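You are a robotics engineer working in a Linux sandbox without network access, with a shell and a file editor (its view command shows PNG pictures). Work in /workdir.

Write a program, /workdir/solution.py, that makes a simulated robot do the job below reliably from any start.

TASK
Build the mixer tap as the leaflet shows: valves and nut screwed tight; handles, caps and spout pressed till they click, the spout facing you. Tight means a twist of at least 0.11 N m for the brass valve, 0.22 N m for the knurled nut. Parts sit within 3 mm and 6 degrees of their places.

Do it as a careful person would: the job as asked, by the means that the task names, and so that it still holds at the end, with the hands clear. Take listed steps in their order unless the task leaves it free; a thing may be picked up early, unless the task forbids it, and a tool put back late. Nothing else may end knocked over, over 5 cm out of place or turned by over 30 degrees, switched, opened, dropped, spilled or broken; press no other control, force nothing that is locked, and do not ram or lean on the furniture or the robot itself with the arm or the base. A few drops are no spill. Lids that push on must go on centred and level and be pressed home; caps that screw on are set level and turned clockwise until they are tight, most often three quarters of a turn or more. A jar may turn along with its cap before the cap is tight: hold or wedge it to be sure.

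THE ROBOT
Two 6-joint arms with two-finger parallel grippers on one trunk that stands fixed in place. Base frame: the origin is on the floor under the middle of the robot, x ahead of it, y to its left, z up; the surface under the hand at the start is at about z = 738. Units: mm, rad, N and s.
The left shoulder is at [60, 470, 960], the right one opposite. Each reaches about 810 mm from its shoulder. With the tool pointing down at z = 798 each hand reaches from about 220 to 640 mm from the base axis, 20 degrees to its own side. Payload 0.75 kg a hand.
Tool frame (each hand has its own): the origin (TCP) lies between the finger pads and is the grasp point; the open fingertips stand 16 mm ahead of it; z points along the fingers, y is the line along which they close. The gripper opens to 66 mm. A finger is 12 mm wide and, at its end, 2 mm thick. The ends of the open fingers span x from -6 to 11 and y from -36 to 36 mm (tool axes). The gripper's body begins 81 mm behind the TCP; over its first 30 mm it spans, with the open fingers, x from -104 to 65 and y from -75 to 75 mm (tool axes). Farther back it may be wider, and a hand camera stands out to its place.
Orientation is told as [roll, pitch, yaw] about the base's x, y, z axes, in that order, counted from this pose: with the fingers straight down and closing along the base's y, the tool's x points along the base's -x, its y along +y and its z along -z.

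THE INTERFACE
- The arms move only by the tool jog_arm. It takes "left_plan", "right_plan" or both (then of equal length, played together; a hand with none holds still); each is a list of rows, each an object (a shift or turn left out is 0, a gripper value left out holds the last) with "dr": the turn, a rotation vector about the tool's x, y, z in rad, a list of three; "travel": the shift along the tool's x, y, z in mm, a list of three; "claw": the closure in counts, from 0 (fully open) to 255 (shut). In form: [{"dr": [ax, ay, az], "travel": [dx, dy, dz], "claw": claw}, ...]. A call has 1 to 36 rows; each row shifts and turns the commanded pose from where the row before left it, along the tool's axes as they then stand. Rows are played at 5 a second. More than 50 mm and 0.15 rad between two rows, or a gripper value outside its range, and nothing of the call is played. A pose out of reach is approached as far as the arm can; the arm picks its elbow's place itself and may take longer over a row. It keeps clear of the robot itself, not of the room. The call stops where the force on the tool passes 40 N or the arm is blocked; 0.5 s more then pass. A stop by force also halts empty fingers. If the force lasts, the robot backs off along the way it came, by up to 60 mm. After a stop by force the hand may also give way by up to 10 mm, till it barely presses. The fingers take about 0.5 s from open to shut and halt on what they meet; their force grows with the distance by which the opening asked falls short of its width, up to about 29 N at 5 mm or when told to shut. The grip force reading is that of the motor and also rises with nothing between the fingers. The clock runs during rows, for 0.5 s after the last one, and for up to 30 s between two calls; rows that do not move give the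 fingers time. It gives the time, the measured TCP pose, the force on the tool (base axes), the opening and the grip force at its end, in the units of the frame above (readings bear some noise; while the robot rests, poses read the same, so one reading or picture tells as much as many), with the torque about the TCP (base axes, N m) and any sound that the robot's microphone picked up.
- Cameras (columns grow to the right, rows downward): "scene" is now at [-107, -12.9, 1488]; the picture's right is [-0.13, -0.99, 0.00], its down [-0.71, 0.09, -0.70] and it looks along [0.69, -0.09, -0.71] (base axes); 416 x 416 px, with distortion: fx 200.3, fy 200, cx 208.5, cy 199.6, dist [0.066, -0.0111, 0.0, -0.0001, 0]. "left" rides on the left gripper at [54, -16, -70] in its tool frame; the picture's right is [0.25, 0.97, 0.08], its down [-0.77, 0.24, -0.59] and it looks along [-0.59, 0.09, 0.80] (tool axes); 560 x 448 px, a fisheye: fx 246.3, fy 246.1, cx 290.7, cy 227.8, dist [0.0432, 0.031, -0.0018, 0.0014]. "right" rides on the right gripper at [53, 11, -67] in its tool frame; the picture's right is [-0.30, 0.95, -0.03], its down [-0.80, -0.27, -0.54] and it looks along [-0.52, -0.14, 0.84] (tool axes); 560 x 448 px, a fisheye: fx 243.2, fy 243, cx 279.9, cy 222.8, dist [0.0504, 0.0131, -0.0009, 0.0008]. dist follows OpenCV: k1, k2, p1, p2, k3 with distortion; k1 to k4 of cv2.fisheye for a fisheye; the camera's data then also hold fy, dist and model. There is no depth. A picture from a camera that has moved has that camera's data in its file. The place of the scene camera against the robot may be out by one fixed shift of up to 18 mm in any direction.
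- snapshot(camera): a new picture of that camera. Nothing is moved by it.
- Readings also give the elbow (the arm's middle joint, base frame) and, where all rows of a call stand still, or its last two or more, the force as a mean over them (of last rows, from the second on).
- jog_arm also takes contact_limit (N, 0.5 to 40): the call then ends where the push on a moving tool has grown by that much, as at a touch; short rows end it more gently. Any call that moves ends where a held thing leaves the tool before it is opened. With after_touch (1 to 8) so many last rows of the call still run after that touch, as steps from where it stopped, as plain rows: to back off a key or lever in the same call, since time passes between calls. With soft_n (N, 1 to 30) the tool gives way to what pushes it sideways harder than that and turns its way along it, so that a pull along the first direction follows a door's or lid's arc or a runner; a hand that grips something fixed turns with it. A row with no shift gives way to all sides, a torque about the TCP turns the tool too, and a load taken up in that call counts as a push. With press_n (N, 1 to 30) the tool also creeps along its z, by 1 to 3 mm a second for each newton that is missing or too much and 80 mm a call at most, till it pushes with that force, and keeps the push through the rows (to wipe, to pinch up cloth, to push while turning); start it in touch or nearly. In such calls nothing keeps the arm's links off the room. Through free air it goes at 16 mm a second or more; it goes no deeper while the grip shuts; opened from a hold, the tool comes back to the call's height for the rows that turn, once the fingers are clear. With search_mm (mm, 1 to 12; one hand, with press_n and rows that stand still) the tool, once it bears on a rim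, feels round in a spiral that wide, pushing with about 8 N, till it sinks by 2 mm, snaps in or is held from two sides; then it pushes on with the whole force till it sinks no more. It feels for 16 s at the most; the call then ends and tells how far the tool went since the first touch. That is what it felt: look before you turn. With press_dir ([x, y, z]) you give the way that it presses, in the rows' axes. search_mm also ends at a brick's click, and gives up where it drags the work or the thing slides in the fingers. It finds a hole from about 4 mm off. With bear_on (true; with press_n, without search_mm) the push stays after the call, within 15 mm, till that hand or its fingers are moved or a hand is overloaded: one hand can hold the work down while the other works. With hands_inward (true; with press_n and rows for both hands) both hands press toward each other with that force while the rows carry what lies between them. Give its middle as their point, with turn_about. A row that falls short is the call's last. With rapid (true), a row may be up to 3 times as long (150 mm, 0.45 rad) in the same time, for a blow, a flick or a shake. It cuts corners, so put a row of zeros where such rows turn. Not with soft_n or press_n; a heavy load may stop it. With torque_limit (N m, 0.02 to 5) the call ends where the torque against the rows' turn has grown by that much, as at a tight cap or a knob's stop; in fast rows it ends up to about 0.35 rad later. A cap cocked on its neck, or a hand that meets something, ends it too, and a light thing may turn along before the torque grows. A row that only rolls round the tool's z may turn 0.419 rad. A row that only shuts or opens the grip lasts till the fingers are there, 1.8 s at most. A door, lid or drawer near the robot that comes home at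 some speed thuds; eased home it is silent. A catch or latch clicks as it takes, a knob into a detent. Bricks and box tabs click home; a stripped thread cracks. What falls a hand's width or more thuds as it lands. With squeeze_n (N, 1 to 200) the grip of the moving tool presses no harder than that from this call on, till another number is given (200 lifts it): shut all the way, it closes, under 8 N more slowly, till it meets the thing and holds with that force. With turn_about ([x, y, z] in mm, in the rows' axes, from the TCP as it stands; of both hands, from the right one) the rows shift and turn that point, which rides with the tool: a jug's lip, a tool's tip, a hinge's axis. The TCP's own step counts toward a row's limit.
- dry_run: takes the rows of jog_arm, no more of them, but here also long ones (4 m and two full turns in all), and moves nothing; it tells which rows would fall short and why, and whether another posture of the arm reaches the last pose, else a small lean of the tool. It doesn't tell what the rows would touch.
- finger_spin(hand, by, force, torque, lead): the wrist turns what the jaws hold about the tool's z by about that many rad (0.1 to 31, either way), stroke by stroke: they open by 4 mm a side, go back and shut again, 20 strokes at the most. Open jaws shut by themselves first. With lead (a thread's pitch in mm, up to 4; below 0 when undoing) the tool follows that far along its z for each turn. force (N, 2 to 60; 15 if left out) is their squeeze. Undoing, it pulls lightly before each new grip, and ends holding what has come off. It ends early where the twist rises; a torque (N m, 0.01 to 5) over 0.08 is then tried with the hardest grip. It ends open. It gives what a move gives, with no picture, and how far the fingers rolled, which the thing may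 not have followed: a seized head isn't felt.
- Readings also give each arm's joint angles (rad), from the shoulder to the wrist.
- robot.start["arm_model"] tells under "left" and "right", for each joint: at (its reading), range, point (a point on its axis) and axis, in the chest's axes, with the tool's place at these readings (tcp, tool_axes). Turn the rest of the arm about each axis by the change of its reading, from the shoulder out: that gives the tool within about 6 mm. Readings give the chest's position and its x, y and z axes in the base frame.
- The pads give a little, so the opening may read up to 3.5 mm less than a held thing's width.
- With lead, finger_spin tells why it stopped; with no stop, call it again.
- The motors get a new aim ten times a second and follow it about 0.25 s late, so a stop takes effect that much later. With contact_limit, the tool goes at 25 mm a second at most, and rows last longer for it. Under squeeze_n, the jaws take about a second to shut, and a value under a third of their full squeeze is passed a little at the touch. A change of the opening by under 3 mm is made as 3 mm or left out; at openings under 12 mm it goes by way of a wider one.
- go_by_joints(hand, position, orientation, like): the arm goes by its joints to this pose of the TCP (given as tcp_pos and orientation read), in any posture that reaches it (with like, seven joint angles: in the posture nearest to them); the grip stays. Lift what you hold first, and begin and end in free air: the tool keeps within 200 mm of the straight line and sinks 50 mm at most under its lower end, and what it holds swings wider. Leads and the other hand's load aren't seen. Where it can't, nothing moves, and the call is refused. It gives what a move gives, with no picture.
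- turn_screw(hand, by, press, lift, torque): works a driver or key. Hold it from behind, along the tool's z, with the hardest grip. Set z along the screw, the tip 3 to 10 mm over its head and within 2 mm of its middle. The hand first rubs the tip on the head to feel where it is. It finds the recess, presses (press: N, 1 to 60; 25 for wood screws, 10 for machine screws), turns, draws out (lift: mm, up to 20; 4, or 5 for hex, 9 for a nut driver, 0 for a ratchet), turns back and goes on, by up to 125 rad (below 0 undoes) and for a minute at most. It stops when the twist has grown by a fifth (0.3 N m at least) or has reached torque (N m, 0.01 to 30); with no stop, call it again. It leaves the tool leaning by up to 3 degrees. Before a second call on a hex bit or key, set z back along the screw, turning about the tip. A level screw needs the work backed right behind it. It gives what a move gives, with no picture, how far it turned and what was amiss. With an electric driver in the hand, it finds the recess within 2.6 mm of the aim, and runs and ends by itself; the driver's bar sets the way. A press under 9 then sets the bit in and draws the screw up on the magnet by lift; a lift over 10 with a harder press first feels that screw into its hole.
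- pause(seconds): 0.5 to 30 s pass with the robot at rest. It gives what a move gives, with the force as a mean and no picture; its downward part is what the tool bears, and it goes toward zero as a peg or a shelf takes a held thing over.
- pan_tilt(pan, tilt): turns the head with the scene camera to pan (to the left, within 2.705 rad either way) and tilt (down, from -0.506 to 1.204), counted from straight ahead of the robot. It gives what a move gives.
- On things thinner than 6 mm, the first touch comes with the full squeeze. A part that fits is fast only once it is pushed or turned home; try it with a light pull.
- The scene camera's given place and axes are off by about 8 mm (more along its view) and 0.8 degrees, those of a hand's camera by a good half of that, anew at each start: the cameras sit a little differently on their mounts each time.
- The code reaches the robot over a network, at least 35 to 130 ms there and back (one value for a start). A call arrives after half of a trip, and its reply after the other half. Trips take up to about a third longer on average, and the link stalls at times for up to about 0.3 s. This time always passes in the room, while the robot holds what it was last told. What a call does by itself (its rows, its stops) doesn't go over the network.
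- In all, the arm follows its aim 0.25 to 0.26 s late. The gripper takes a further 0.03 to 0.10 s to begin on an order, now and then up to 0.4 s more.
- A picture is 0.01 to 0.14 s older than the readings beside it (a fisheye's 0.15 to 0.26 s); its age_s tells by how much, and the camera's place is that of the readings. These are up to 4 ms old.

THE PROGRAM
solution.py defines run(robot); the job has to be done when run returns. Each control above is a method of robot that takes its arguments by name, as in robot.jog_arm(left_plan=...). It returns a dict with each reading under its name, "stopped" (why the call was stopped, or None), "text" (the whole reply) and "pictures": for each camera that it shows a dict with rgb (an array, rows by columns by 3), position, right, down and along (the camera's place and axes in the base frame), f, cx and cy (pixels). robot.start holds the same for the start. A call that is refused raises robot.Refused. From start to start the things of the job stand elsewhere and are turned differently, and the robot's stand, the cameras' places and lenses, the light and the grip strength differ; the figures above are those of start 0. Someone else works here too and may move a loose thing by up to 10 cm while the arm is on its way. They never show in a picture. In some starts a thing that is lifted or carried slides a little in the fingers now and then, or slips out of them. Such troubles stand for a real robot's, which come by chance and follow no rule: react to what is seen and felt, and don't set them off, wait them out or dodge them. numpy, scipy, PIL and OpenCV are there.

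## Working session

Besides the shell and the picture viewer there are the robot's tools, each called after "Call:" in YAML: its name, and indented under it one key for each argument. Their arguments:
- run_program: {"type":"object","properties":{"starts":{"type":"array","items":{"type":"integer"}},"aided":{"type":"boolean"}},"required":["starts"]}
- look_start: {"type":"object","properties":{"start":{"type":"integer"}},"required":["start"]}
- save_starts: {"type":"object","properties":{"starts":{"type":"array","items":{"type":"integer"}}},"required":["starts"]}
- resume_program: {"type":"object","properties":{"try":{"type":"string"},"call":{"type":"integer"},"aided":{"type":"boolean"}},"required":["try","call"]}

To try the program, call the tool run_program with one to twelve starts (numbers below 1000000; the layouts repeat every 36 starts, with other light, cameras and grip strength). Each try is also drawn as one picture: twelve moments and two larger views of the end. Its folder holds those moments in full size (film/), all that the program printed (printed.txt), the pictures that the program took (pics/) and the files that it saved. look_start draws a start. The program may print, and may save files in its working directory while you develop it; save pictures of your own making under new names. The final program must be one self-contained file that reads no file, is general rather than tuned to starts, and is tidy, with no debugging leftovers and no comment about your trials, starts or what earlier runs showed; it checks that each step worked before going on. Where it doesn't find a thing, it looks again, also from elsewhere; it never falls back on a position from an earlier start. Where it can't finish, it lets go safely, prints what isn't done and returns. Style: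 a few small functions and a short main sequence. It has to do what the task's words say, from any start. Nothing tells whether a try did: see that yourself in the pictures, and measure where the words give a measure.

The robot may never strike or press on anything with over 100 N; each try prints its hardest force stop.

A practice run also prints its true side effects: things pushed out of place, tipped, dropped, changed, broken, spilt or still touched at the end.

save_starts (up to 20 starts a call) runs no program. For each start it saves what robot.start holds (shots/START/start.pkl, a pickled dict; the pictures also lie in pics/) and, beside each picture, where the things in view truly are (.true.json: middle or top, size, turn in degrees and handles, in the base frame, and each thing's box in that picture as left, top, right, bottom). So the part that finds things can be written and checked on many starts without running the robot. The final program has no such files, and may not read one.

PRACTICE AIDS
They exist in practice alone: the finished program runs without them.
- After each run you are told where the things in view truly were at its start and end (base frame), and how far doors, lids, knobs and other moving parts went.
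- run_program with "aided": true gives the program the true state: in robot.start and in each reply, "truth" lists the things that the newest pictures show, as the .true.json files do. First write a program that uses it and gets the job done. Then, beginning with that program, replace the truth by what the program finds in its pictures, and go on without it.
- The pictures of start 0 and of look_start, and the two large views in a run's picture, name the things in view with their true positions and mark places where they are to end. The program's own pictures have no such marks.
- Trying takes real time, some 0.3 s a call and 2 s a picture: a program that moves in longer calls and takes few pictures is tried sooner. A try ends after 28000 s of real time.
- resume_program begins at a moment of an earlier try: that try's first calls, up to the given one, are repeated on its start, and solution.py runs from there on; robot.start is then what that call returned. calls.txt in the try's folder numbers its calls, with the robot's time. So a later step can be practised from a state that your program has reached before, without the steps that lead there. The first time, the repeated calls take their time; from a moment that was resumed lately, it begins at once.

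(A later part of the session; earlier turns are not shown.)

```bash
cd /workdir && cat src/d_arm.py
```

```text
# ---------------------------------------------------------------- arms

UPPER_ARM, FOREARM, WRIST = (59.55, 0, 300), 300, 199.7
JOINT_RANGE = np.array([(-2.5, 2.5), (-0.9, 1.17), (0.42, 2.7), (-2.2, 2.2), (0.3, 2.12), (-3, 3)])
JOINT_STIFFNESS = 170e3
WIDEST = 66
REST = {"travel": [0, 0, 0]}


def lattice(xs, ys, zs):
    return np.array(list(product(xs, ys, zs)), float)


GRIPPER_POINTS = np.vstack([lattice(np.linspace(-27, 25, 5), np.linspace(-76, 76, 11), (-97, -73)),
                            lattice(np.linspace(-104, -44, 5), (-24, -8, 8, 24), (-135, -115, -95)),
                            lattice((38, 53, 68), np.linspace(-30, 30, 5), (-82, -58)),
                            lattice((-38, 0, 38), (-38, 0, 38), (-130, -165, -200, -235))])
TRUNK = solid(lattice((0, 180), (-700, 700), (600, 836)))
FOREARM_POINTS = lattice([28], (-28, 0, 28), range(75, 301, 25))
FINGER_POINTS = np.unique(np.vstack([np.linspace(a, b, 7) for a, b in combinations(FINGER[0], 2)]
                                    + [FINGER[1]]).round(), axis=0)


def hand_points(width):
    return np.vstack([GRIPPER_POINTS] + [apply(f, FINGER_POINTS) for f in finger_frames(width)])


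class Arm:
    """One arm. Its true joint angles are the readings plus a bias that the pictures reveal.

    The joints stick, so each is aimed ahead of its goal by the friction in the way it is to move.
    """

    def __init__(self, robot, side):
        self.robot, self.side = robot, side
        self.sign = 1 if side == "left" else -1
        self.shoulder = np.array([60.0, 470 * self.sign, 960])
        self.home = at(270, 470 * self.sign, 1020) @ DOWN
        self.bias, self.trim, self.lead = np.zeros(6), np.zeros((2, 6)), np.zeros(6)
        self.held, self.hold, self.busy, self.clicked = None, np.eye(4), False, False
        self.read(robot.start)
        self.aim = self.angles
        self.mount = inv(self.tool) @ View(robot.start["pictures"][side]).frame

    @property
    def joints(self):
        return self.angles + self.bias

    @property
    def tool(self):
        return self.forward(self.joints)

    def elbow(self, q):
        return pose([0, 0, q[0], *self.shoulder]) @ ry(q[1]) @ pose([0, q[2], 0, *UPPER_ARM])

    def forward(self, q):
        return self.elbow(q) @ pose([0, 0, q[3], 0, 0, FOREARM]) @ ry(q[4]) @ pose([0, 0, q[5], 0, 0, WRIST])

    def hull(self, q, points):
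        """Where these points of the tool frame and the forearm's underside are."""
        return np.vstack([apply(self.forward(q), points), apply(self.elbow(q), FOREARM_POINTS)])

    def gaps(self, q, points, obstacles, most=20):
        """The hull's distances from the obstacles and, by the readings, from the robot's own trunk."""
        return np.minimum(obstacles.distance(self.hull(q, points), most),
                          TRUNK.distance(self.hull(q - self.bias, points), most))

    def inverse(self, tool):
        """The joint angles for a pose, or for a stack of poses."""
        x, y, z = np.moveaxis(tool[..., :3, 3] - WRIST * tool[..., :3, 2] - self.shoulder, -1, 0)
        upper, kink = norm(UPPER_ARM), np.arctan2(UPPER_ARM[0], UPPER_ARM[2])
        bend = np.arccos(np.clip((x * x + y * y + z * z - upper ** 2 - FOREARM ** 2)
                                 / (2 * upper * FOREARM), -1, 1))
        swing = np.arctan2(y, x)
        lean = (np.arctan2(np.hypot(x, y), z)
                - np.arctan2(FOREARM * np.sin(bend), upper + FOREARM * np.cos(bend)))
        ahead, left, up, _ = np.moveaxis(tool, (-2, -1), (0, 1))
        level = (ahead + 1j * left) * np.exp(-1j * swing)
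        steep = (up + 1j * level.real) * np.exp(-1j * (lean + bend))
        return np.stack([swing, lean - kink, bend + kink, np.arctan2(level[2].imag, steep[2].imag),
                         np.arccos(steep[2].real.clip(-1, 1)),
                         np.arctan2(steep[1].real, -steep[0].real)], -1)

    def reaches(self, tool):
        q = self.inverse(tool)
        inside = (q - self.bias > JOINT_RANGE[:, 0]) & (q - self.bias < JOINT_RANGE[:, 1])
        return (inside & (np.abs(q) < 3.06)).all(-1)

    def read(self, reply):
        turn = Rotation.from_euler("xyz", reply[f"{self.side}_orientation"]).as_rotvec()
        self.angles = self.inverse(pose([*turn, *reply[f"{self.side}_tcp_pos"]]) @ DOWN)
        self.posture = list(reply[f"{self.side}_joint angles"])
        self.width = reply[f"{self.side}_width"]
        self.force = np.array(reply[f"{self.side}_contact_force"])
        self.twist = reply[f"{self.side}_wrist_torque"][2]
        self.stopped = reply.get("stopped")
        self.clicked |= any(word in reply["text"].partition("heard")[2] for word in ("snap", "click"))
        if self.stopped:
            self.aim = self.angles

    def anchor(self):
        """Command the present pose outright, so that the aim is known. Needs free air."""
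        self.aim = self.angles + self.friction(self.angles)[0]
        aim = self.forward(self.aim) @ DOWN
        angles = Rotation.from_matrix(aim[:3, :3]).as_euler("xyz")
        self.read(self.robot.go_by_joints(hand=self.side, position=list(aim[:3, 3]),
                                          orientation=list(angles), like=self.posture))

    def jog(self, rows, **options):
        for first in range(0, len(rows), 36):
            plan = {f"{self.side}_plan": rows[first:first + 36]}
            self.read(self.robot.jog_arm(**plan, **options))
            if self.stopped:
                return

    def rows_to(self, aim):
        start, end = self.forward(self.aim), self.forward(aim)
        turn, way = turn_of(inv(start) @ end), (inv(start) @ end)[:3, 3]
        count = 1 + int(max(norm(turn) / 0.145, norm(way) / 48))
        self.aim = aim
        return [{"dr": list(turn / count),
                 "travel": list(apply(pose([*(-turn * i / count), 0, 0, 0]), way / count))}
                for i in range(count)]

    def friction(self, q):
        """Middle and half width of the band within which the aim does not move a joint."""
        reach = norm(self.forward(q)[:2, 3] - self.shoulder[:2])
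        return self.trim + np.array([(0, 2 - 0.054 * reach, -4, 0, 0, 0),
                                     (3, 8 + 0.019 * reach, 7, 2, 3.5, 2)]) / 1000

    def give(self, q, push):
        """How far the aim must lie beyond these angles for the tool to push down that hard."""
        height = np.array([self.forward(q + d)[2, 3] for d in 1e-4 * np.eye(7, 6, -1)])
        return push * (height[0] - height[1:]) / 1e-4 / JOINT_STIFFNESS

    def rows_along(self, path, push):
        """Rows that lead through these joint angles, and come to rest."""
        last, rows = self.joints, []
        middle, band = self.friction(last)
        self.lead = ((self.aim - self.angles - middle) / band).clip(-1, 1)
        for q in path:
            middle, band = self.friction(q)
            self.lead, last = (self.lead + (q - last) / 0.001).clip(-1, 1), q
            rows += self.rows_to(q - self.bias + middle + self.lead * band + self.give(q, push))
        return rows + [REST] * 2

    def follow(self, path, push=None):
        """Go through these joint angles. With no push given, the way is free: learn from the miss."""
        self.jog(self.rows_along(path, push or 0))
        if push is None:
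            if self.stopped:
                raise Failed("the arm met something")
            miss = (path[-1] - self.joints).clip(-0.008, 0.008) * (np.abs(self.lead) > 0.9)
            self.trim += 0.3 * miss, np.maximum(0.15 * miss * self.lead, 0.001 - self.friction(path[-1])[1])

    def straight(self, start, end, step):
        count = 1 + int(max(norm((end - start)[:3, 3]), 300 * norm(turn_of(inv(start) @ end))) / step)
        return [self.inverse(between(start, end, (i + 1) / count)) for i in range(count)]

    def move(self, goal, step=8, push=None):
        self.follow(self.straight(self.tool, goal, step), push)

    def run_in(self, start, goal, push=None):
        """Go to start, and from there to the goal with each joint moving steadily one way."""
        first, last = self.inverse(start), self.inverse(goal)
        before = first - np.copysign(0.004, last - first + 1e-4)
        self.follow(self.straight(self.tool, start, 8) + [before, before, first]
                    + self.straight(start, goal, 3), push)

    def settle(self, start, goal, within):
        """Repeat a run-in until it ends that near the goal."""
        for _ in range(4):
            self.run_in(start, goal)
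            miss = apply(goal, (0, 0, 20)) - apply(self.tool, (0, 0, 20))
            if norm(miss * (1, 1, 0.5)) < within:
                return

    def roll(self, angle, step, **options):
        count = 1 + int(abs(angle) / step)
        self.aim = self.aim + (0, 0, 0, 0, 0, angle)
        self.jog([{"dr": [0, 0, angle / count]}] * count, **options)

    def relax(self):
        self.jog(self.rows_to(self.angles + self.friction(self.angles)[0]))

    def open(self, width=WIDEST):
        self.jog([{"claw": int(np.clip((WIDEST - width) / WIDEST * 255, 0, 255))}, REST])

    def shut(self):
        self.open(0)

    def view(self):
        return View(self.robot.snapshot(camera=self.side)["pictures"][self.side])


class Route:
    """Finds joint angles that lead an arm to a goal without touching anything."""

    def __init__(self, arm, points, obstacles, goal):
        self.arm, self.points, self.obstacles = arm, points, obstacles
        self.limits = (JOINT_RANGE + arm.bias[:, None]).T
        self.ends = arm.joints, np.clip(arm.inverse(goal), *self.limits)
        self.top = max(arm.tool[2, 3], goal[2, 3])

    def gap(self, q):
        return self.arm.gaps(q, self.points, self.obstacles).min()

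    def steps(self, first, last):
        way = (self.arm.forward(last) - self.arm.forward(first))[:3, 3]
        return list(np.linspace(first, last, 3 + 2 * int(max(np.abs(last - first).max() / 0.11, norm(way) / 32))))

    def across(self, first, last, least):
        path = self.steps(first, last)
        return all(self.gap(q) > least for q in path) and path[2::2]

    def climb(self, q, rise):
        tool, least = self.arm.forward(q), min(6, self.gap(q) - 1)
        path = np.clip([q] + self.arm.straight(tool, at(0, 0, self.top + rise - tool[2, 3]) @ tool, 20), *self.limits)
        return all(self.gap(q) > least for q in path) and list(path)

    def plain(self):
        """The direct way, or one that leads up, across and down."""
        least = min(17, *(self.gap(q) - 1 for q in self.ends))
        path = least >= 10 and self.across(*self.ends, least)
        for rise in (15, 40, 70, 110, 160, 220):
            if not path:
                up, down = (self.climb(q, rise) for q in self.ends)
                over = up and down and self.across(up[-1], down[-1], 17)
                path = over and up[1:] + over[:-1] + down[::-1]
        return path

    def grow(self, tree, target):
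        """Lengthen the nearest of a tree's paths; gives that path if it gets to the target."""
        path = min(tree, key=lambda path: norm((path[-1] - target) * (5, 5, 4, 2, 2, 1)))
        least = min(17, self.gap(path[0]) - 1)
        for q in self.steps(path[-1], target)[1:]:
            if self.gap(q) <= min(17, least + len(path) / 2):
                return None
            path = path + [q]
            tree.append(path)
        return path

    def winding(self):
        """A way on which two random trees from both ends meet."""
        trees, chance = [[[q]] for q in self.ends], np.random.default_rng(0)
        for i in range(1500):
            via = np.clip(chance.normal(self.ends[i % 2], 0.4), *self.limits)
            if self.arm.forward(via)[2, 3] > self.top:
                out, back = (self.grow(tree, via) for tree in trees)
                if out and back:
                    return out[1:] + back[-2::-1]
        raise Failed("no free way for the arm")
```

```bash
cd /workdir && cat src/e_world.py src/f_finding.py
```

```text
# ---------------------------------------------------------------- the work place

BOARD, SCALE, BODY = slice(12, 16), 16, slice(17, 20)
TABLE = solid(lattice((-900, 900), (-500, 500), (-60, -12)))
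LEAFLET = solid([(x, y, z) for x in (-300, 300)
                 for y, z in ((185, -12), (265, 260), (450, 260), (450, -12))])
SPOUT_SPACE = solid(lattice((-16, 16), (-110, 12), (95, 190)))


@dataclass(eq=False)
class Part:
    """seat is its pose on the body, once it is there; fast tells that it is screwed or pressed home."""
    kind: str
    frame: np.ndarray
    red: bool = False
    seat: np.ndarray = None
    fast: bool = False


def flat(x, y, z, yaw, scale=1.0):
    return pose([0, 0, yaw, x, y, z]) @ scaled(scale)


def find_flat(view, kind, places, sigmas):
    """The best fit of a level thing near any of these (x, y, z, yaw, scale)."""
    def fit_at(place):
        return Fit([(view, view.outline(SHAPES[kind], flat(*place)))],
                   lambda x: [inv(view.frame) @ flat(*x)], place, spread_of(sigmas))
    guesses = [pair for place in places for pair in list(zip(*fit_at(place).guesses(5000, 1.4)))[:3]]
    guesses.sort(key=lambda pair: -pair[1])
    return max((fit_at(x).refine(x, (5, 3, 2)) for x, _ in guesses[:16]), key=lambda fit: fit.support)


class World:
    """What is known: a Kalman filter over both arms' biases, board, scale and body, and the parts."""

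    def __init__(self, robot):
        self.robot = robot
        self.arms = [Arm(robot, "left"), Arm(robot, "right")]
        self.state = np.zeros(20)
        self.spread = np.zeros((20, 20))
        self.parts = []
        self.berth = None

    @property
    def scale(self):
        return self.state[SCALE]

    @property
    def board(self):
        return flat(*self.state[BOARD])

    @property
    def body(self):
        x, y, yaw = self.state[BODY]
        return flat(x, y, self.board[2, 3], yaw)

    def at(self, x, y, z):
        """A shift by nominal lengths."""
        return at(x * self.scale, y * self.scale, z * self.scale)

    def shape(self, kind, frame):
        return SHAPES[kind].moved(frame @ scaled(self.scale))

    def standing(self, *but):
        """The parts that no hand holds, but for the named ones."""
        return [part for part in self.parts if part not in (*but, *(arm.held for arm in self.arms))]

    def loose(self, kind, red=False):
        parts = [part for part in self.parts if (part.kind, part.red) == (kind, red) and part.seat is None]
        if not parts:
            raise Failed(f"no {kind} is in sight")
        return parts

    def solids(self, *but):
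        """All that stands on the table, but for the named things."""
        things = [(kind, getattr(self, kind)) for kind in ("board", "body") if kind not in but]
        things += [(part.kind, part.frame) for part in self.standing(*but)]
        return Shape(solids=[piece for thing in things for piece in self.shape(*thing).solids])

    def obstacles(self, *but):
        spouts = [SPOUT_SPACE.moved(part.frame) for part in self.standing(*but) if part.kind == "spout"]
        return join([self.solids(*but), (TABLE + LEAFLET).moved(self.board if self.berth is None else self.berth), *spouts])

    def overview(self):
        """Start afresh: find the board and the body roughly, with the head's camera."""
        view = View(self.robot.snapshot(camera="scene")["pictures"]["scene"])
        places = [(x, y, 750, -pi / 2, 0.96) for x in (380, 480, 580) for y in range(-240, 241, 120)]
        board = find_flat(view, "board", places, (40, 50, 3, 0.1, 0.025))
        x, y, z, _, scale = board.x
        body = find_flat(view, "body", [(x, y, z, i * pi / 12, scale) for i in range(24)],
                         (60, 90, 0.1, 0.1, 0.001))
        self.state[12:] = *board.x, *body.x[:2], body.x[3]
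        bias = [0.018, 0.008, 0.008, 0.045, 0.035, 0.055]
        self.spread = spread_of(bias, bias, 20, 18, 8, 0.02, 0.025, 20, 18, 0.03)
        self.spread[[12, 13, 17, 18], [17, 18, 12, 13]] = 380, 310, 380, 310
        self.read_labels([view])
        return min(board.support, body.support) > 0.5

    def read_labels(self, views):
        """The body's outline hardly tells front from back, but its red and blue labels do."""
        spots = lattice((-15, -5, 5, 15), (-6, 0, 6), [24.5])
        front = 0
        for view, x, y in product(views, (-80, 80), (-42, 42)):
            points = apply(self.body @ scaled(self.scale), spots + (x, y, 0))
            front += np.sign(x * y) * view.shows(points, self.solids()) @ view.colours(points) @ (1, 0, -1)
        self.state[19] += pi * (front < 0)

    def shifted(self, board, body):
        """Take note that the board and the body were moved to about there."""
        state = self.state.copy()
        state[[12, 13, 15]], state[BODY] = [(*frame[:2, 3], yaw_of(frame)) for frame in (board, body)]
        self.adopt(state, self.spread + spread_of(np.zeros(12), 3, 3, 0, 0.01, 0, 4, 4, 0.04))

    def adopt(self, state, spread):
        """Take on a new estimate; the parts on the board and on the body go along."""
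        before = inv(self.board)
        self.state, self.spread = state, spread
        for part in self.parts:
            if part.seat is not None:
                part.frame = self.body @ part.seat
            elif (np.abs(apply(before, middle_of(self, part))[:2]) < np.multiply((390, 150), self.scale)).all():
                part.frame = self.board @ before @ part.frame

    def locate(self, arm, view, wide):
        """Work out where a hand's picture was taken, and learn from it. False if it can't."""
        own = slice(0, 6) if arm is self.arms[0] else slice(6, 12)

        def place(bias):
            tool = arm.forward(arm.angles + bias)
            view.frame = tool @ arm.mount
            view.cover = join(FINGER_SOLID.moved(tool @ frame @ at(dx, dy, 0))
                              for frame in finger_frames(arm.width) for dx, dy in ((1, 1), (-1, -1)))
            if arm.held:
                view.cover += self.shape(arm.held.kind, tool @ arm.hold @ at(0, 0, -1) @ scaled(1.08))

        def frames(x):
            camera = inv(arm.forward(arm.angles + x[own] + x[20:]) @ arm.mount)
            return [camera @ flat(*x[12:17]), camera @ flat(x[17], x[18], x[14], x[19], x[SCALE])]

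        def amiss(found):
            return len(found) > 80 and found.mean() < 0.3

        place(self.state[own])
        outlines = [(view, view.outline(SHAPES[kind], frame @ scaled(self.scale), self.solids(kind)))
                    for kind, frame in (("board", self.board), ("body", self.body))]
        spread = spread_of(np.zeros(12), 0.5, 0.5, 0, 0.001, 0, 1.5, 1.5, 0.01, [0.003] * 3, [0.005] * 3)
        spread[:20, :20] += self.spread
        fit = Fit(outlines, frames, np.r_[self.state, np.zeros(6)], spread)
        fit = fit.search(20000, 6) if wide else fit.search(500, 1)
        for i, shift in enumerate(((22, 22, 0, 0.035, 0, 0, 0, 0), (0, 0, 0, 0, 0, 20, 20, 0.12))):
            if wide and amiss(fit.found[i]):
                loose = spread_of(np.zeros(12), shift, np.zeros(6))
                moved = Fit(outlines, frames, fit.x, fit.covariance + loose).search(20000, 6)
                fit = Fit(outlines, frames, fit.mean, fit.spread + loose).refine(moved.x)
        view.fit = fit
        if fit.support < 0.4 or any(map(amiss, fit.found)):
            return False
        self.adopt(fit.x[:20], fit.covariance[:20, :20])
        arm.bias = fit.x[own] + fit.x[20:]
        place(arm.bias)
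        return True

    def look(self, arm, wide=False):
        view = arm.view()
        view.located = self.locate(arm, view, wide) or (not wide and self.locate(arm, view, True))
        return view

    def load_points(self, arm):
        """Points on the hand and on what it holds, in the tool frame."""
        points = hand_points(arm.width)
        if arm.held:
            edges = self.shape(arm.held.kind, arm.hold).edges
            points = np.vstack([points, edges[::len(edges) // 200 * 2 + 1, 0]])
        return points

    def route(self, arm, goal):
        return Route(arm, self.load_points(arm), self.obstacles(), goal)

    def travel(self, arm, goal):
        """Bring an arm to the goal, after sending the other one out of its way."""
        for other in self.arms:
            if other is not arm and goal is not arm.home and not other.busy and norm((other.tool - other.home)[:3, 3]) > 60:
                self.travel(other, other.home)
        route = self.route(arm, goal)
        arm.follow(route.plain() or route.winding())
# ---------------------------------------------------------------- finding the parts

@dataclass
class Kind:
    """What the hands need to know of one kind of part.

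    grips: pairs of a height at which it can be held and its width there. sides: its symmetry.
    entry, rest, level: the height of its foot over the board where it first meets the tap,
    where it comes to rest by itself, and where it is home.
    """
    count: int
    height: float
    grips: tuple
    sides: int
    entry: float
    rest: float
    level: float
    twist: float = 0
    press_width: float = None
    clicks: bool = False


KINDS = {
    "ring": Kind(2, 9, ((6.5, 45.4), (2.5, 45.4)), 24, 61, 50.4, 50.4),
    "valve": Kind(2, 54, ((18.5, 25.4),), 6, 61, 57.4, 51.2, twist=0.25),
    "cover": Kind(2, 28, ((17, 37),), 24, 81, 59.5, 59.5),
    "bush": Kind(1, 28, ((24, 32), (9, 24.8)), 24, 84.6, 76.6, 64.5, press_width=24),
    "nut": Kind(1, 24.5, ((13, 42.6),), 24, 92.5, 77.6, 71.6, twist=0.42),
    "handle": Kind(2, 25, ((20, 24), (8, 24)), 4, 105, 89, 88, press_width=17, clicks=True),
    "cap": Kind(2, 15, ((11, 20.6), (7, 20.6)), 24, 113, 109.8, 108.8, press_width=5, clicks=True),
    "spout": Kind(1, 187, ((120, 18.2), (70, 18.2)), 1, 96, 69.5, 68.5, clicks=True),
}


def fit_part(world, kind, frame, pivot, views, sigmas, others=Shape()):
    """A fit of a part's turn about the pivot and of its shift, and the pose for its result."""
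    size, about = scaled(world.scale), inv(at(*pivot)) @ frame
    cameras = [inv(view.frame) for view in views]

    def placed(x):
        return at(*pivot) @ pose(x) @ about

    outlines = [(view, view.outline(SHAPES[kind], frame @ size, others)) for view in views]
    return Fit(outlines, lambda x: cameras @ (placed(x) @ size), np.zeros(6), spread_of(sigmas)), placed


def middle_of(world, part):
    return apply(part.frame, (0, 0, KINDS[part.kind].height * world.scale / 2))


def refit(world, part, views, sigmas):
    """Bring a part's pose up to date; tells how well it matches."""
    for share in (1, 0.3):
        fit, placed = fit_part(world, part.kind, part.frame, middle_of(world, part), views,
                               np.multiply(sigmas, share), world.solids(part))
        fit = fit.search(3000, 3, 1.5)
        part.frame = placed(fit.x)
    return fit.support


def refit_hold(world, arm, views, hold):
    """See how the held part sits in the fingers, given how it sat; tells how well it matches."""
    views = [View(view.lens) for view in views]
    for view in views:
        view.frame = arm.mount
        view.cover = join(FINGER_SOLID.moved(frame @ at(dx, 0, 0.5))
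                          for frame in finger_frames(arm.width) for dx in (-1, 1))

    def match(frame, *rounds):
        for sigmas in rounds:
            fit, placed = fit_part(world, arm.held.kind, frame, PINCH, views, sigmas)
            fit = fit.search(3000, 3, 1.5, (4, 2))
            frame = placed(fit.x)
        return fit.support, frame

    fine, wide = (0.012, 0.015, 0.02, 1, 0.5, 1), (0.02, 0.1, 0.1, 4, 0.5, 4)
    support, arm.hold = match(hold, fine, fine)
    slid = max((match(at(*PINCH) @ ry(swing) @ inv(at(*PINCH)) @ hold, wide, fine)
                for swing in (np.arange(-3, 4) * 0.2 if support < 0.45 else [0])), key=lambda pair: pair[0])
    if slid[0] > max(0.35, support + 0.07):
        support, arm.hold = slid
    return support


def calibrate(world, arm):
    """Bring an arm home, and find its camera's true seat."""
    arm.anchor()
    arm.move(arm.home, 35)
    views, widths = [], []
    for width in (20, 50, WIDEST):
        arm.open(width)
        views.append(arm.view())
        widths.append(arm.width)
    arm.mount, support = fit_mount(views, widths, arm.mount)
    return support


def viewpoint(world, arm, target, distance, yaw):
    """A free pose from which the hand's camera sees the target, turned by about this yaw."""
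    obstacles, points = world.obstacles(), world.load_points(arm)
    ahead = np.arctan2(*(target - arm.shoulder)[1::-1])
    choices = product((0, 30, 60, 100, 150), (0, 0.25, 0.5, 0.75), np.arange(-4, 5) * 0.4)
    for more, lean, turn in sorted(choices, key=lambda c: c[0] / 60 + 2 * c[1] + abs(c[2])):
        tool = (at(*target) @ rz(ahead) @ ry(-lean) @ rz(yaw + turn - ahead) @ DOWN
                @ at(distance / 8 - 35, 0, -distance - more))
        if arm.reaches(tool) and obstacles.distance(apply(tool, points)).min() > 25 and world.route(arm, tool).plain():
            return tool
    return None


def survey(world, yaw=0):
    """Pictures of the whole board from both hands."""
    views = []
    for arm in world.arms:
        for x, y in ((90, 0), (30, -130), (200, -130), (380, -130), (420, 0), (250, 0), (360, 120),
                     (190, 120), (30, 120)):
            tool = viewpoint(world, arm, apply(world.board, (-arm.sign * x, y, 0)), 150, -arm.sign * yaw)
            if tool is not None:
                world.travel(arm, tool)
                views.append(world.look(arm, wide=True))
    return [view for view in views if view.located]
```

```bash
cd /workdir && cat src/g_handling.py src/h_body.py
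```

```text
# ---------------------------------------------------------------- picking and placing

PINCH = (2.5, 0, 11)


@dataclass
class Carry:
    """A way to bring a part to a frame; grip is the tool's pose in the part's frame."""
    cost: float
    part: Part
    arm: Arm
    grip: np.ndarray
    width: float
    frame: np.ndarray


def pinching(frame, turn=0, lean=0):
    """The tool's pose with its fingertips on both sides of the frame's origin."""
    return frame @ rz(turn) @ ry(lean) @ DOWN @ inv(at(*PINCH))


def grips_of(world, part):
    """The (grip, width, cost) in which a part can be held, but for its symmetry."""
    kind, shape, found = KINDS[part.kind], world.shape(part.kind, np.eye(4)), []
    turns = {"valve": [pi / 6], "handle": [pi / 4], "spout": np.radians(np.arange(0, 360, 10))}.get(part.kind, [0])
    places = [(world.at(0, 0, height) @ rz(turn), width, 4 * rank + 6 * (1 + np.sin(turn)) * (part.kind == "spout"))
              for rank, (height, width) in enumerate(kind.grips) for turn in turns]
    if part.kind == "handle":
        places.append((world.at(0, 0, 14.3), 56, 5))
    elif abs(part.frame[2, 2]) < 0.5 and kind.height < WIDEST:
        places += [(world.at(0, 0, kind.height / 2) @ rx(tilt), kind.height, 4) for tilt in (-pi / 2, pi / 2)]
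    for place, width, cost in places:
        points = hand_points(width * world.scale)
        margin = np.where(np.arange(len(points)) < len(GRIPPER_POINTS), 5, -1)
        for lean in np.radians(np.arange(-170, 181, 10) if place[2, 2] > 0.5 else np.arange(0, 60, 10)):
            grip = pinching(place, 0, lean)
            if (shape.distance(apply(grip, points), 6) > margin).all():
                found.append((grip, width * world.scale, cost))
    return found


def strain(arm, tools):
    """How awkward each pose is for an arm; infinite where it is out of reach."""
    _, _, elbow, forearm, wrist, roll = np.moveaxis(arm.inverse(tools), -1, 0)
    steep = -tools[..., 2, 2]
    cost = (12 * (1 - steep) + 0.1 * roll ** 2 + 0.2 * forearm ** 2 + 8 * (0.95 - elbow).clip(0)
            + 6 * (0.55 - wrist).clip(0) + 10 * (np.abs(roll - arm.bias[5]) - 2.8).clip(0))
    return np.where((steep > 0.45) & arm.reaches(tools) & arm.reaches(at(0, 0, 35) @ tools), cost, np.inf)


def crowding(arm, tool, width, obstacles):
    """How tight the room is for the hand to come, open this wide, and lift; infinite where there is none."""
    points = hand_points(width)
    margin = np.r_[(-points[:, 2] / 14).clip(0, 6), np.full(len(FOREARM_POINTS), 8)]
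    for place in (tool, tool @ at(0, 0, -45), at(0, 0, 35) @ tool, at(0, 0, 5) @ tool):
        room = (arm.gaps(arm.inverse(place), points, obstacles, 14) - margin).min()
        if room < 0:
            return np.inf
    return max(0, 5 - room) ** 2 / 4


def easiest(arm, frame, sides, grip, width, obstacles):
    """The least cost of a grip among a part's symmetric poses, and the turn to that pose."""
    turns = np.array([rz(2 * pi * i / sides) for i in range(sides)])
    tools = frame @ turns @ grip
    strains, best = strain(arm, tools), (np.inf, None)
    for i in np.argsort(strains):
        if strains[i] < best[0] - 0.2:
            cost = strains[i] + crowding(arm, tools[i], width + 10, obstacles)
            best = (cost, turns[i]) if cost < best[0] else best
    return best


def pickups(world, part, frame, grips):
    """The carries that can begin with the part lying at this frame."""
    obstacles, found = world.obstacles(part), []
    for arm, (grip, width, extra) in product(world.arms, grips):
        cost, turn = easiest(arm, frame, KINDS[part.kind].sides, grip, width, obstacles)
        if cost < np.inf:
            found.append(Carry(cost + extra, part, arm, turn @ grip, width, frame))
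    return found


def beginnings(world, part):
    """The carries that can begin now."""
    held = [Carry(0, part, arm, inv(arm.hold), arm.width, None) for arm in world.arms if arm.held is part]
    return held or pickups(world, part, part.frame, grips_of(world, part))


def best_carry(world, part, starts, frames):
    """The cheapest of these carries that can end at one of the frames."""
    obstacles, best = world.obstacles(part), Carry(np.inf, part, None, None, 0, None)
    for start, frame in product(sorted(starts, key=lambda carry: carry.cost), frames):
        if start.cost < best.cost:
            cost, turn = easiest(start.arm, at(0, 0, 1) @ frame, KINDS[part.kind].sides, start.grip,
                                 start.width, obstacles)
            if start.cost + 1.5 * cost < best.cost:
                best = replace(start, cost=start.cost + 1.5 * cost, frame=frame @ turn)
    return best


def lying(world, kind):
    """A part's pose when it lies on its side, with its middle over the origin."""
    tilt, lift = {"bush": (1.41, 14.5), "valve": (pi / 2, 11)}.get(kind, (pi / 2, KINDS[kind].grips[0][1] / 2))
    return world.at(0, 0, lift) @ rx(tilt) @ world.at(0, 0, -KINDS[kind].height / 2) @ rz(pi / 2 * (kind == "spout"))


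def free_spots(world, part, keep_out):
    """Places on the board with room round them, the roomiest first."""
    points = apply(world.board @ scaled(world.scale), lattice(range(-340, 301, 10), range(-115, 116, 10), [7]))
    room = (Shape(solids=world.solids(part).solids[1:]) + keep_out).distance(points, 70)
    spots = []
    while room.max() > 36 and len(spots) < 14:
        spots.append(points[room.argmax()])
        room[norm(points - spots[-1], axis=1) < 60] = 0
    return [at(*spot) @ world.at(0, 0, -7) for spot in spots]


def best_relay(world, part, seats, keep_out=Shape()):
    """The carry to a free spot from which the part is easiest to bring to one of the seats."""
    upright = [] if part.kind in ("valve", "spout") else [np.eye(4)]
    sideways = [rz(i * pi / 4) @ lying(world, part.kind) for i in range(8)]
    rests = upright if upright and part.frame[2, 2] > 0.7 else upright + sideways
    starts, grips, best = beginnings(world, part), grips_of(world, part), (np.inf, None)
    for spot, rest in product(free_spots(world, part, keep_out), rests):
        first = best_carry(world, part, starts, [spot @ rest])
        if first.cost < best[0]:
            again = pickups(world, part, first.frame, grips)
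            stranded = 100 - 30 * rest[2, 2] + abs(spot[1, 3]) / 5 if again else np.inf
            cost = first.cost + min(stranded, best_carry(world, part, again, seats).cost)
            best = (cost, first) if cost < best[0] else best
    if best[1] is None:
        raise Failed(f"the {part.kind} can't be taken where it lies")
    return best[1]


def approach(world, arm, part, grip, width):
    """Bring the open fingers round a part, looking again on the way."""
    obstacles = world.obstacles(part)
    openings = [opening for opening in (WIDEST, width + 20, width + 10) if opening <= WIDEST]
    arm.open(min(openings, key=lambda opening: round(min(99, crowding(arm, part.frame @ grip, opening, obstacles)))))
    world.travel(arm, part.frame @ grip @ at(0, 0, -80 if part.kind == "spout" else -50))
    turn = 0.001 if KINDS[part.kind].sides == 24 and abs(part.frame[2, 2]) > 0.8 else 0.1
    for share in (1, 0.4):
        if refit(world, part, [world.look(arm)], np.multiply((0.02, 0.02, turn, 5, 5, 0.5), share)) < 0.38:
            raise Failed(f"the {part.kind} is not where it was")
        arm.settle(part.frame @ grip @ at(0, 0, -35), part.frame @ grip @ at(0, 0, -22), 3 * share)
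    arm.move(part.frame @ grip, 4)
    if norm((arm.tool - part.frame @ grip)[:3, 3]) > 1.5:
        arm.settle(part.frame @ grip @ at(0, 0, -15), part.frame @ grip, 1.2)


def pick(world, carry):
    arm, part = carry.arm, carry.part
    if arm.held is part:
        return
    approach(world, arm, part, carry.grip, carry.width)
    arm.shut()
    if not -4.5 < arm.width - carry.width < 1.5:
        raise Failed(f"the fingers missed the {part.kind}")
    aside = apply(inv(arm.tool) @ part.frame @ carry.grip, PINCH)[1]
    arm.held, arm.hold, part.seat = part, at(0, -aside, 0) @ inv(arm.tool) @ part.frame, None
    arm.move(at(0, 0, 40) @ arm.tool, 6)


def watch(world, arm, *ways):
    """Look at the held part and at the tap: where the hand is, and after each of these run-ins."""
    hold, views = arm.hold, []
    for way in (None, *ways):
        if way:
            arm.run_in(*way)
        views.append(world.look(arm))
        if not views[-1].located:
            raise Failed("the tap is not where it was")
        if arm.width < 3 or refit_hold(world, arm, views, hold) < 0.3:
            raise Failed(f"the {arm.held.kind} has slipped")


def lower(arm, goal, start, end):
    """Let the held part down gently along goal(height); tells the height at which it stops."""
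    def height():
        return apply(arm.tool, arm.hold[:3, 3])[2] - apply(goal(0), arm.hold[:3, 3])[2]

    arm.run_in(goal(start + 14), goal(start - 2), push=0)
    stalls = 0
    while stalls < 2 and height() > end - 2.5:
        before = height()
        arm.move(goal(before - (6 if before > end + 8 and not stalls else 2.5)), 2, push=1 + 2 * stalls)
        stalls = stalls + 1 if height() > before - 0.8 else 0
    return height()


def release(world, arm):
    part, arm.held = arm.held, None
    part.frame = arm.tool @ arm.hold
    arm.relax()
    arm.open(arm.width + 12)
    arm.move(arm.tool @ at(0, 0, -80 if part.kind == "spout" else -40))


def put_down(world, carry):
    arm = carry.arm

    def goal(height):
        return at(0, 0, height) @ carry.frame @ inv(arm.hold)

    pick(world, carry)
    world.travel(arm, goal(35))
    refit_hold(world, arm, world.look(arm))
    lower(arm, goal, 3, 0)
    release(world, arm)
    carry.part.frame = carry.frame
# ---------------------------------------------------------------- bringing the work within reach

def take_hold(world, arm, tool, opening):
    """Bring the open fingers round something on the board; tool() tells where by the latest picture."""
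    arm.open(opening)
    world.travel(arm, tool() @ at(0, 0, -75))
    if not world.look(arm).located:
        raise Failed("the board is not where it was")
    arm.settle(tool() @ at(0, 0, -45), tool() @ at(0, 0, -28), 2)
    arm.move(tool(), 5)


def let_go(world, arms):
    for arm in arms:
        arm.relax()
    for arm in arms:
        arm.open(arm.width + 14)
        arm.move(arm.tool @ at(0, 0, -75))
        arm.anchor()
        arm.open()
        arm.busy = False
    if not any([world.look(arm, wide=True).located for arm in arms]):
        raise Failed("the board is not where it was")


def best_grip(arm, frames, grips, width, obstacles):
    """The cost and the best of these grips on something that is to go through the frames."""
    tools = np.array([frame @ grips for frame in frames])
    costs, best = strain(arm, tools).max(0), (np.inf, None)
    for i in np.argsort(costs):
        if costs[i] < best[0] - 0.2 and np.abs(np.diff(arm.inverse(tools[:, i]), axis=0)).max() < 2:
            cost = (costs[i] + crowding(arm, tools[0, i], width, obstacles)
                    + max(crowding(arm, tool, width, Shape()) for tool in tools[::-4, i]))
            best = (cost, grips[i]) if cost < best[0] else best
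    return best


def set_aside(world, part, body, keep_out):
    seats = [body @ seat for kind, x in STEPS if kind == part.kind for seat in seats_of(world, kind, x)]
    put_down(world, best_relay(world, part, seats, keep_out))


def swing_spout(world):
    """Where a part lies under the spout's outlet, swing the spout outward in its holder."""
    arm, spout = world.arms[1], world.loose("spout")[0]
    outlet = apply(spout.frame @ scaled(world.scale), (0, -96, 105))
    if all(norm((middle_of(world, part) - outlet)[:2]) > 75 for part in world.standing(spout) if part.kind != "cap"):
        return
    foot, angle = at(*spout.frame[:3, 3]), wrap(pi / 2 - yaw_of(inv(world.board) @ spout.frame))
    turns = np.array([inv(spout.frame) @ foot @ rz(a) @ inv(foot) @ spout.frame for a in np.linspace(0, angle, 20)])
    grips = np.array([pinching(world.at(0, -48, 175), turn) for turn in (-pi / 2, pi / 2)])
    cost, grip = best_grip(arm, spout.frame @ turns, grips, WIDEST, world.obstacles(spout))
    if cost < np.inf:
        take_hold(world, arm, lambda: spout.frame @ grip, WIDEST)
        arm.open(26)
        arm.follow(arm.inverse(spout.frame @ turns @ grip), push=0)
        spout.frame = spout.frame @ turns[-1]
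        let_go(world, [arm])
        if refit(world, spout, [world.look(arm)], (0.02, 0.02, 0.15, 3, 3, 0.5)) < 0.35:
            raise Failed("the spout did not swing")


def slide_board(world, goal):
    """Slide the board over the table, each hand holding one of its pegs."""
    frames = [between(world.board, goal, u) for u in np.linspace(0, 1, 21)]
    for part in world.standing():
        points = world.shape(part.kind, part.frame).edges[:, 0]
        if points[:, 2].min() < goal[2, 3] - 4 and min(world.shape("board", f).distance(points).min() for f in frames) < 15:
            set_aside(world, part, world.body, Shape())
    for arm in world.arms:
        options = []
        for x, y, width in ((270, -95, 38), (190, 0, 45)):
            grips = np.array([pinching(world.at(-arm.sign * x, y, 9), i * pi / 12, lean)
                              for i in range(24) for lean in np.radians(np.arange(-40, 41, 10))])
            options.append((*best_grip(arm, frames, grips, width, world.obstacles()), width))
        cost, grip, width = min(options, key=lambda option: option[0])
        if cost == np.inf:
            raise Failed("no peg of the board is free")
        take_hold(world, arm, lambda: world.board @ grip, width)
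        arm.busy = True
    for arm in world.arms:
        arm.shut()
    holds = [inv(world.board) @ arm.tool for arm in world.arms]
    frames = [between(world.board, goal, u) for u in np.linspace(0, 1, 21)]
    reply = world.robot.jog_arm(**{f"{arm.side}_plan": arm.rows_along(arm.inverse(frames @ hold), 0)
                                   for arm, hold in zip(world.arms, holds)})
    for arm in world.arms:
        arm.read(reply)
    (a, b), (c, d) = [hold[:3, 3] for hold in holds], [arm.tool[:3, 3] for arm in world.arms]
    yaw = np.arctan2(*(d - c)[1::-1]) - np.arctan2(*(b - a)[1::-1])
    board = at(*(c + d) / 2) @ rz(yaw) @ at(*(a + b) / -2)
    world.shifted(board, board @ inv(world.board) @ world.body)
    let_go(world, world.arms)


def reach_to(world, points):
    """How far each point is from each shoulder, seen from above."""
    return np.array([norm((points - arm.shoulder)[..., :2], axis=-1) for arm in world.arms])


def bring_near(world, to_lift):
    """Slide the board to where one hand can lift the body, or to where both can work on it."""
    def flaw(board):
        reach = reach_to(world, apply(board @ inv(world.board) @ world.body, [(-80, 0, 0), (0, 0, 0), (80, 0, 0)]))
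        front = apply(board @ scaled(world.scale), [(-390, -150, 0), (390, -150, 0)])[:, 0].min()
        cost = max(0, 225 - front) / 3 + norm((board - world.board)[:2, 3]) / 100
        if to_lift:
            return cost + max(0, reach[:, 1].min() - 425) / 18
        return cost + max(0, reach.min(0).max() - 540) / 8 + (reach[:, 1] - 610).clip(0).sum() / 35

    best = min((world.berth @ at(x, y, 0) for x in range(-160, 201, 10) for y in range(-100, 1, 10)), key=flaw)
    if flaw(world.board) > flaw(best) + 1.5:
        slide_board(world, best)


def plan_turn(world, angle):
    """The poses through which the body is carried to turn it, and the loose parts in its way."""
    def gaps(frames, things):
        middles, radii = map(np.array, zip(*things))
        local = np.einsum("fij,tj->fti", inv(frames), np.c_[middles, np.ones(len(middles))])[..., :2]
        return norm((np.abs(local) - np.multiply((130, 55), world.scale)).clip(0), axis=2).min(0) - radii

    loose = [part for part in world.standing() if part.seat is None]
    parts = [(middle_of(world, part), 28 if part.kind in ("handle", "valve") else 22) for part in loose]
    pegs = [piece[1:] for piece in world.shape("board", world.board).solids[1:]]
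    room, near = (np.minimum(9, gaps([world.body], things) - 1) for things in (pegs, parts))
    even, best = np.linspace(0, 1, 33), (np.inf, None, None)
    early, late = (3 * even).clip(0, 1), (1.5 * even - 0.5).clip(0, 1)
    orders = (early, late), (even, even), (1 - early[::-1], 1 - late[::-1])
    for x, y, (shifts, turns) in product(range(-30, 31, 10), range(-70, 71, 10), orders):
        way = apply(world.board, (x, y, 0)) - world.body[:3, 3]
        frames = np.array([at(*way * s) @ world.body @ rz(angle * t) for s, t in zip(shifts, turns)])
        clear, struck = gaps(frames, pegs), gaps(frames, parts) < near
        before, after = reach_to(world, frames[[0, -1], :3, 3]).min(0)
        cost = (2.5 * struck.sum() + 3 * (room - clear).clip(0).sum() + max(0, 18 - clear.min()) / 6 + norm(way) / 50
                + max(0, before - after) / 30 + max(0, after - 480) / 15 + max(0, 335 - frames[-1, 0, 3]) / 5)
        if cost < best[0]:
            best = cost, frames, [part for part, hit in zip(loose, struck) if hit]
    return best[1:]


def carry_body(world, frames):
    """Take the body by its middle, ease its weight and slide it through these poses while the grip lasts."""
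    grips = np.array([pinching(world.at(0, 0, 33), turn, lean) for turn in (0, pi) for lean in (0, -0.2, 0.2)])
    cost, grip, arm = min(((*best_grip(arm, frames, grips, WIDEST, world.obstacles()), arm) for arm in world.arms),
                          key=lambda option: option[0] + norm(frames[0, :3, 3] - option[2].shoulder) / 20)
    if cost == np.inf:
        raise Failed("the body is out of reach")
    moves = inv(world.body) @ frames
    take_hold(world, arm, lambda: world.body @ grip, WIDEST)
    arm.shut()
    start, width, grip = arm.tool, arm.width, inv(world.body) @ arm.tool
    legs = np.array_split(world.body @ moves @ grip, 11)
    rise, pried = 0, 0
    arm.move(at(0, 0, 7) @ start, push=-12)
    for leg in legs + [legs[-1][-1:]] * 2:
        if arm.stopped or abs(pried) > 0.25 or (rise > 12 and abs(arm.twist) > 0.3):
            break
        arm.follow(arm.inverse(at(0, 0, min(rise + 8, 14)) @ leg @ rz(pried + arm.twist / 16)), push=-12)
        rise, pried = (arm.tool - start)[2, 3], np.copysign(arm.width - width, arm.twist) / 20
    arm.move(at(0, 0, -rise) @ arm.tool, 2, push=-6 * (not arm.stopped))
    world.shifted(world.board, arm.tool @ rz(-pried) @ inv(grip))
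    let_go(world, [arm])


def face_front(world):
    """Turn the body till its labels face the robot, and bring it to where both hands can work on it."""
    for _ in range(10):
        angle = wrap(-pi / 2 - yaw_of(world.body) + yaw_of(world.board) - yaw_of(world.berth))
        bring_near(world, to_lift=abs(angle) > 0.14)
        if abs(angle) <= 0.14:
            return
        frames, in_way = plan_turn(world, np.clip(angle, -2.4, 2.4))
        if in_way:
            set_aside(world, in_way[0], frames[-1], join(world.shape("body", frame) for frame in frames[::2]))
        else:
            carry_body(world, frames)
    raise Failed("the body does not come round")


def put_back(world):
    """Slide the board back to where it lay."""
    for _ in range(3):
        if norm((world.board - world.berth)[:2, 3]) < 20:
            return
        slide_board(world, world.berth)
    raise Failed("the board does not go back")
```

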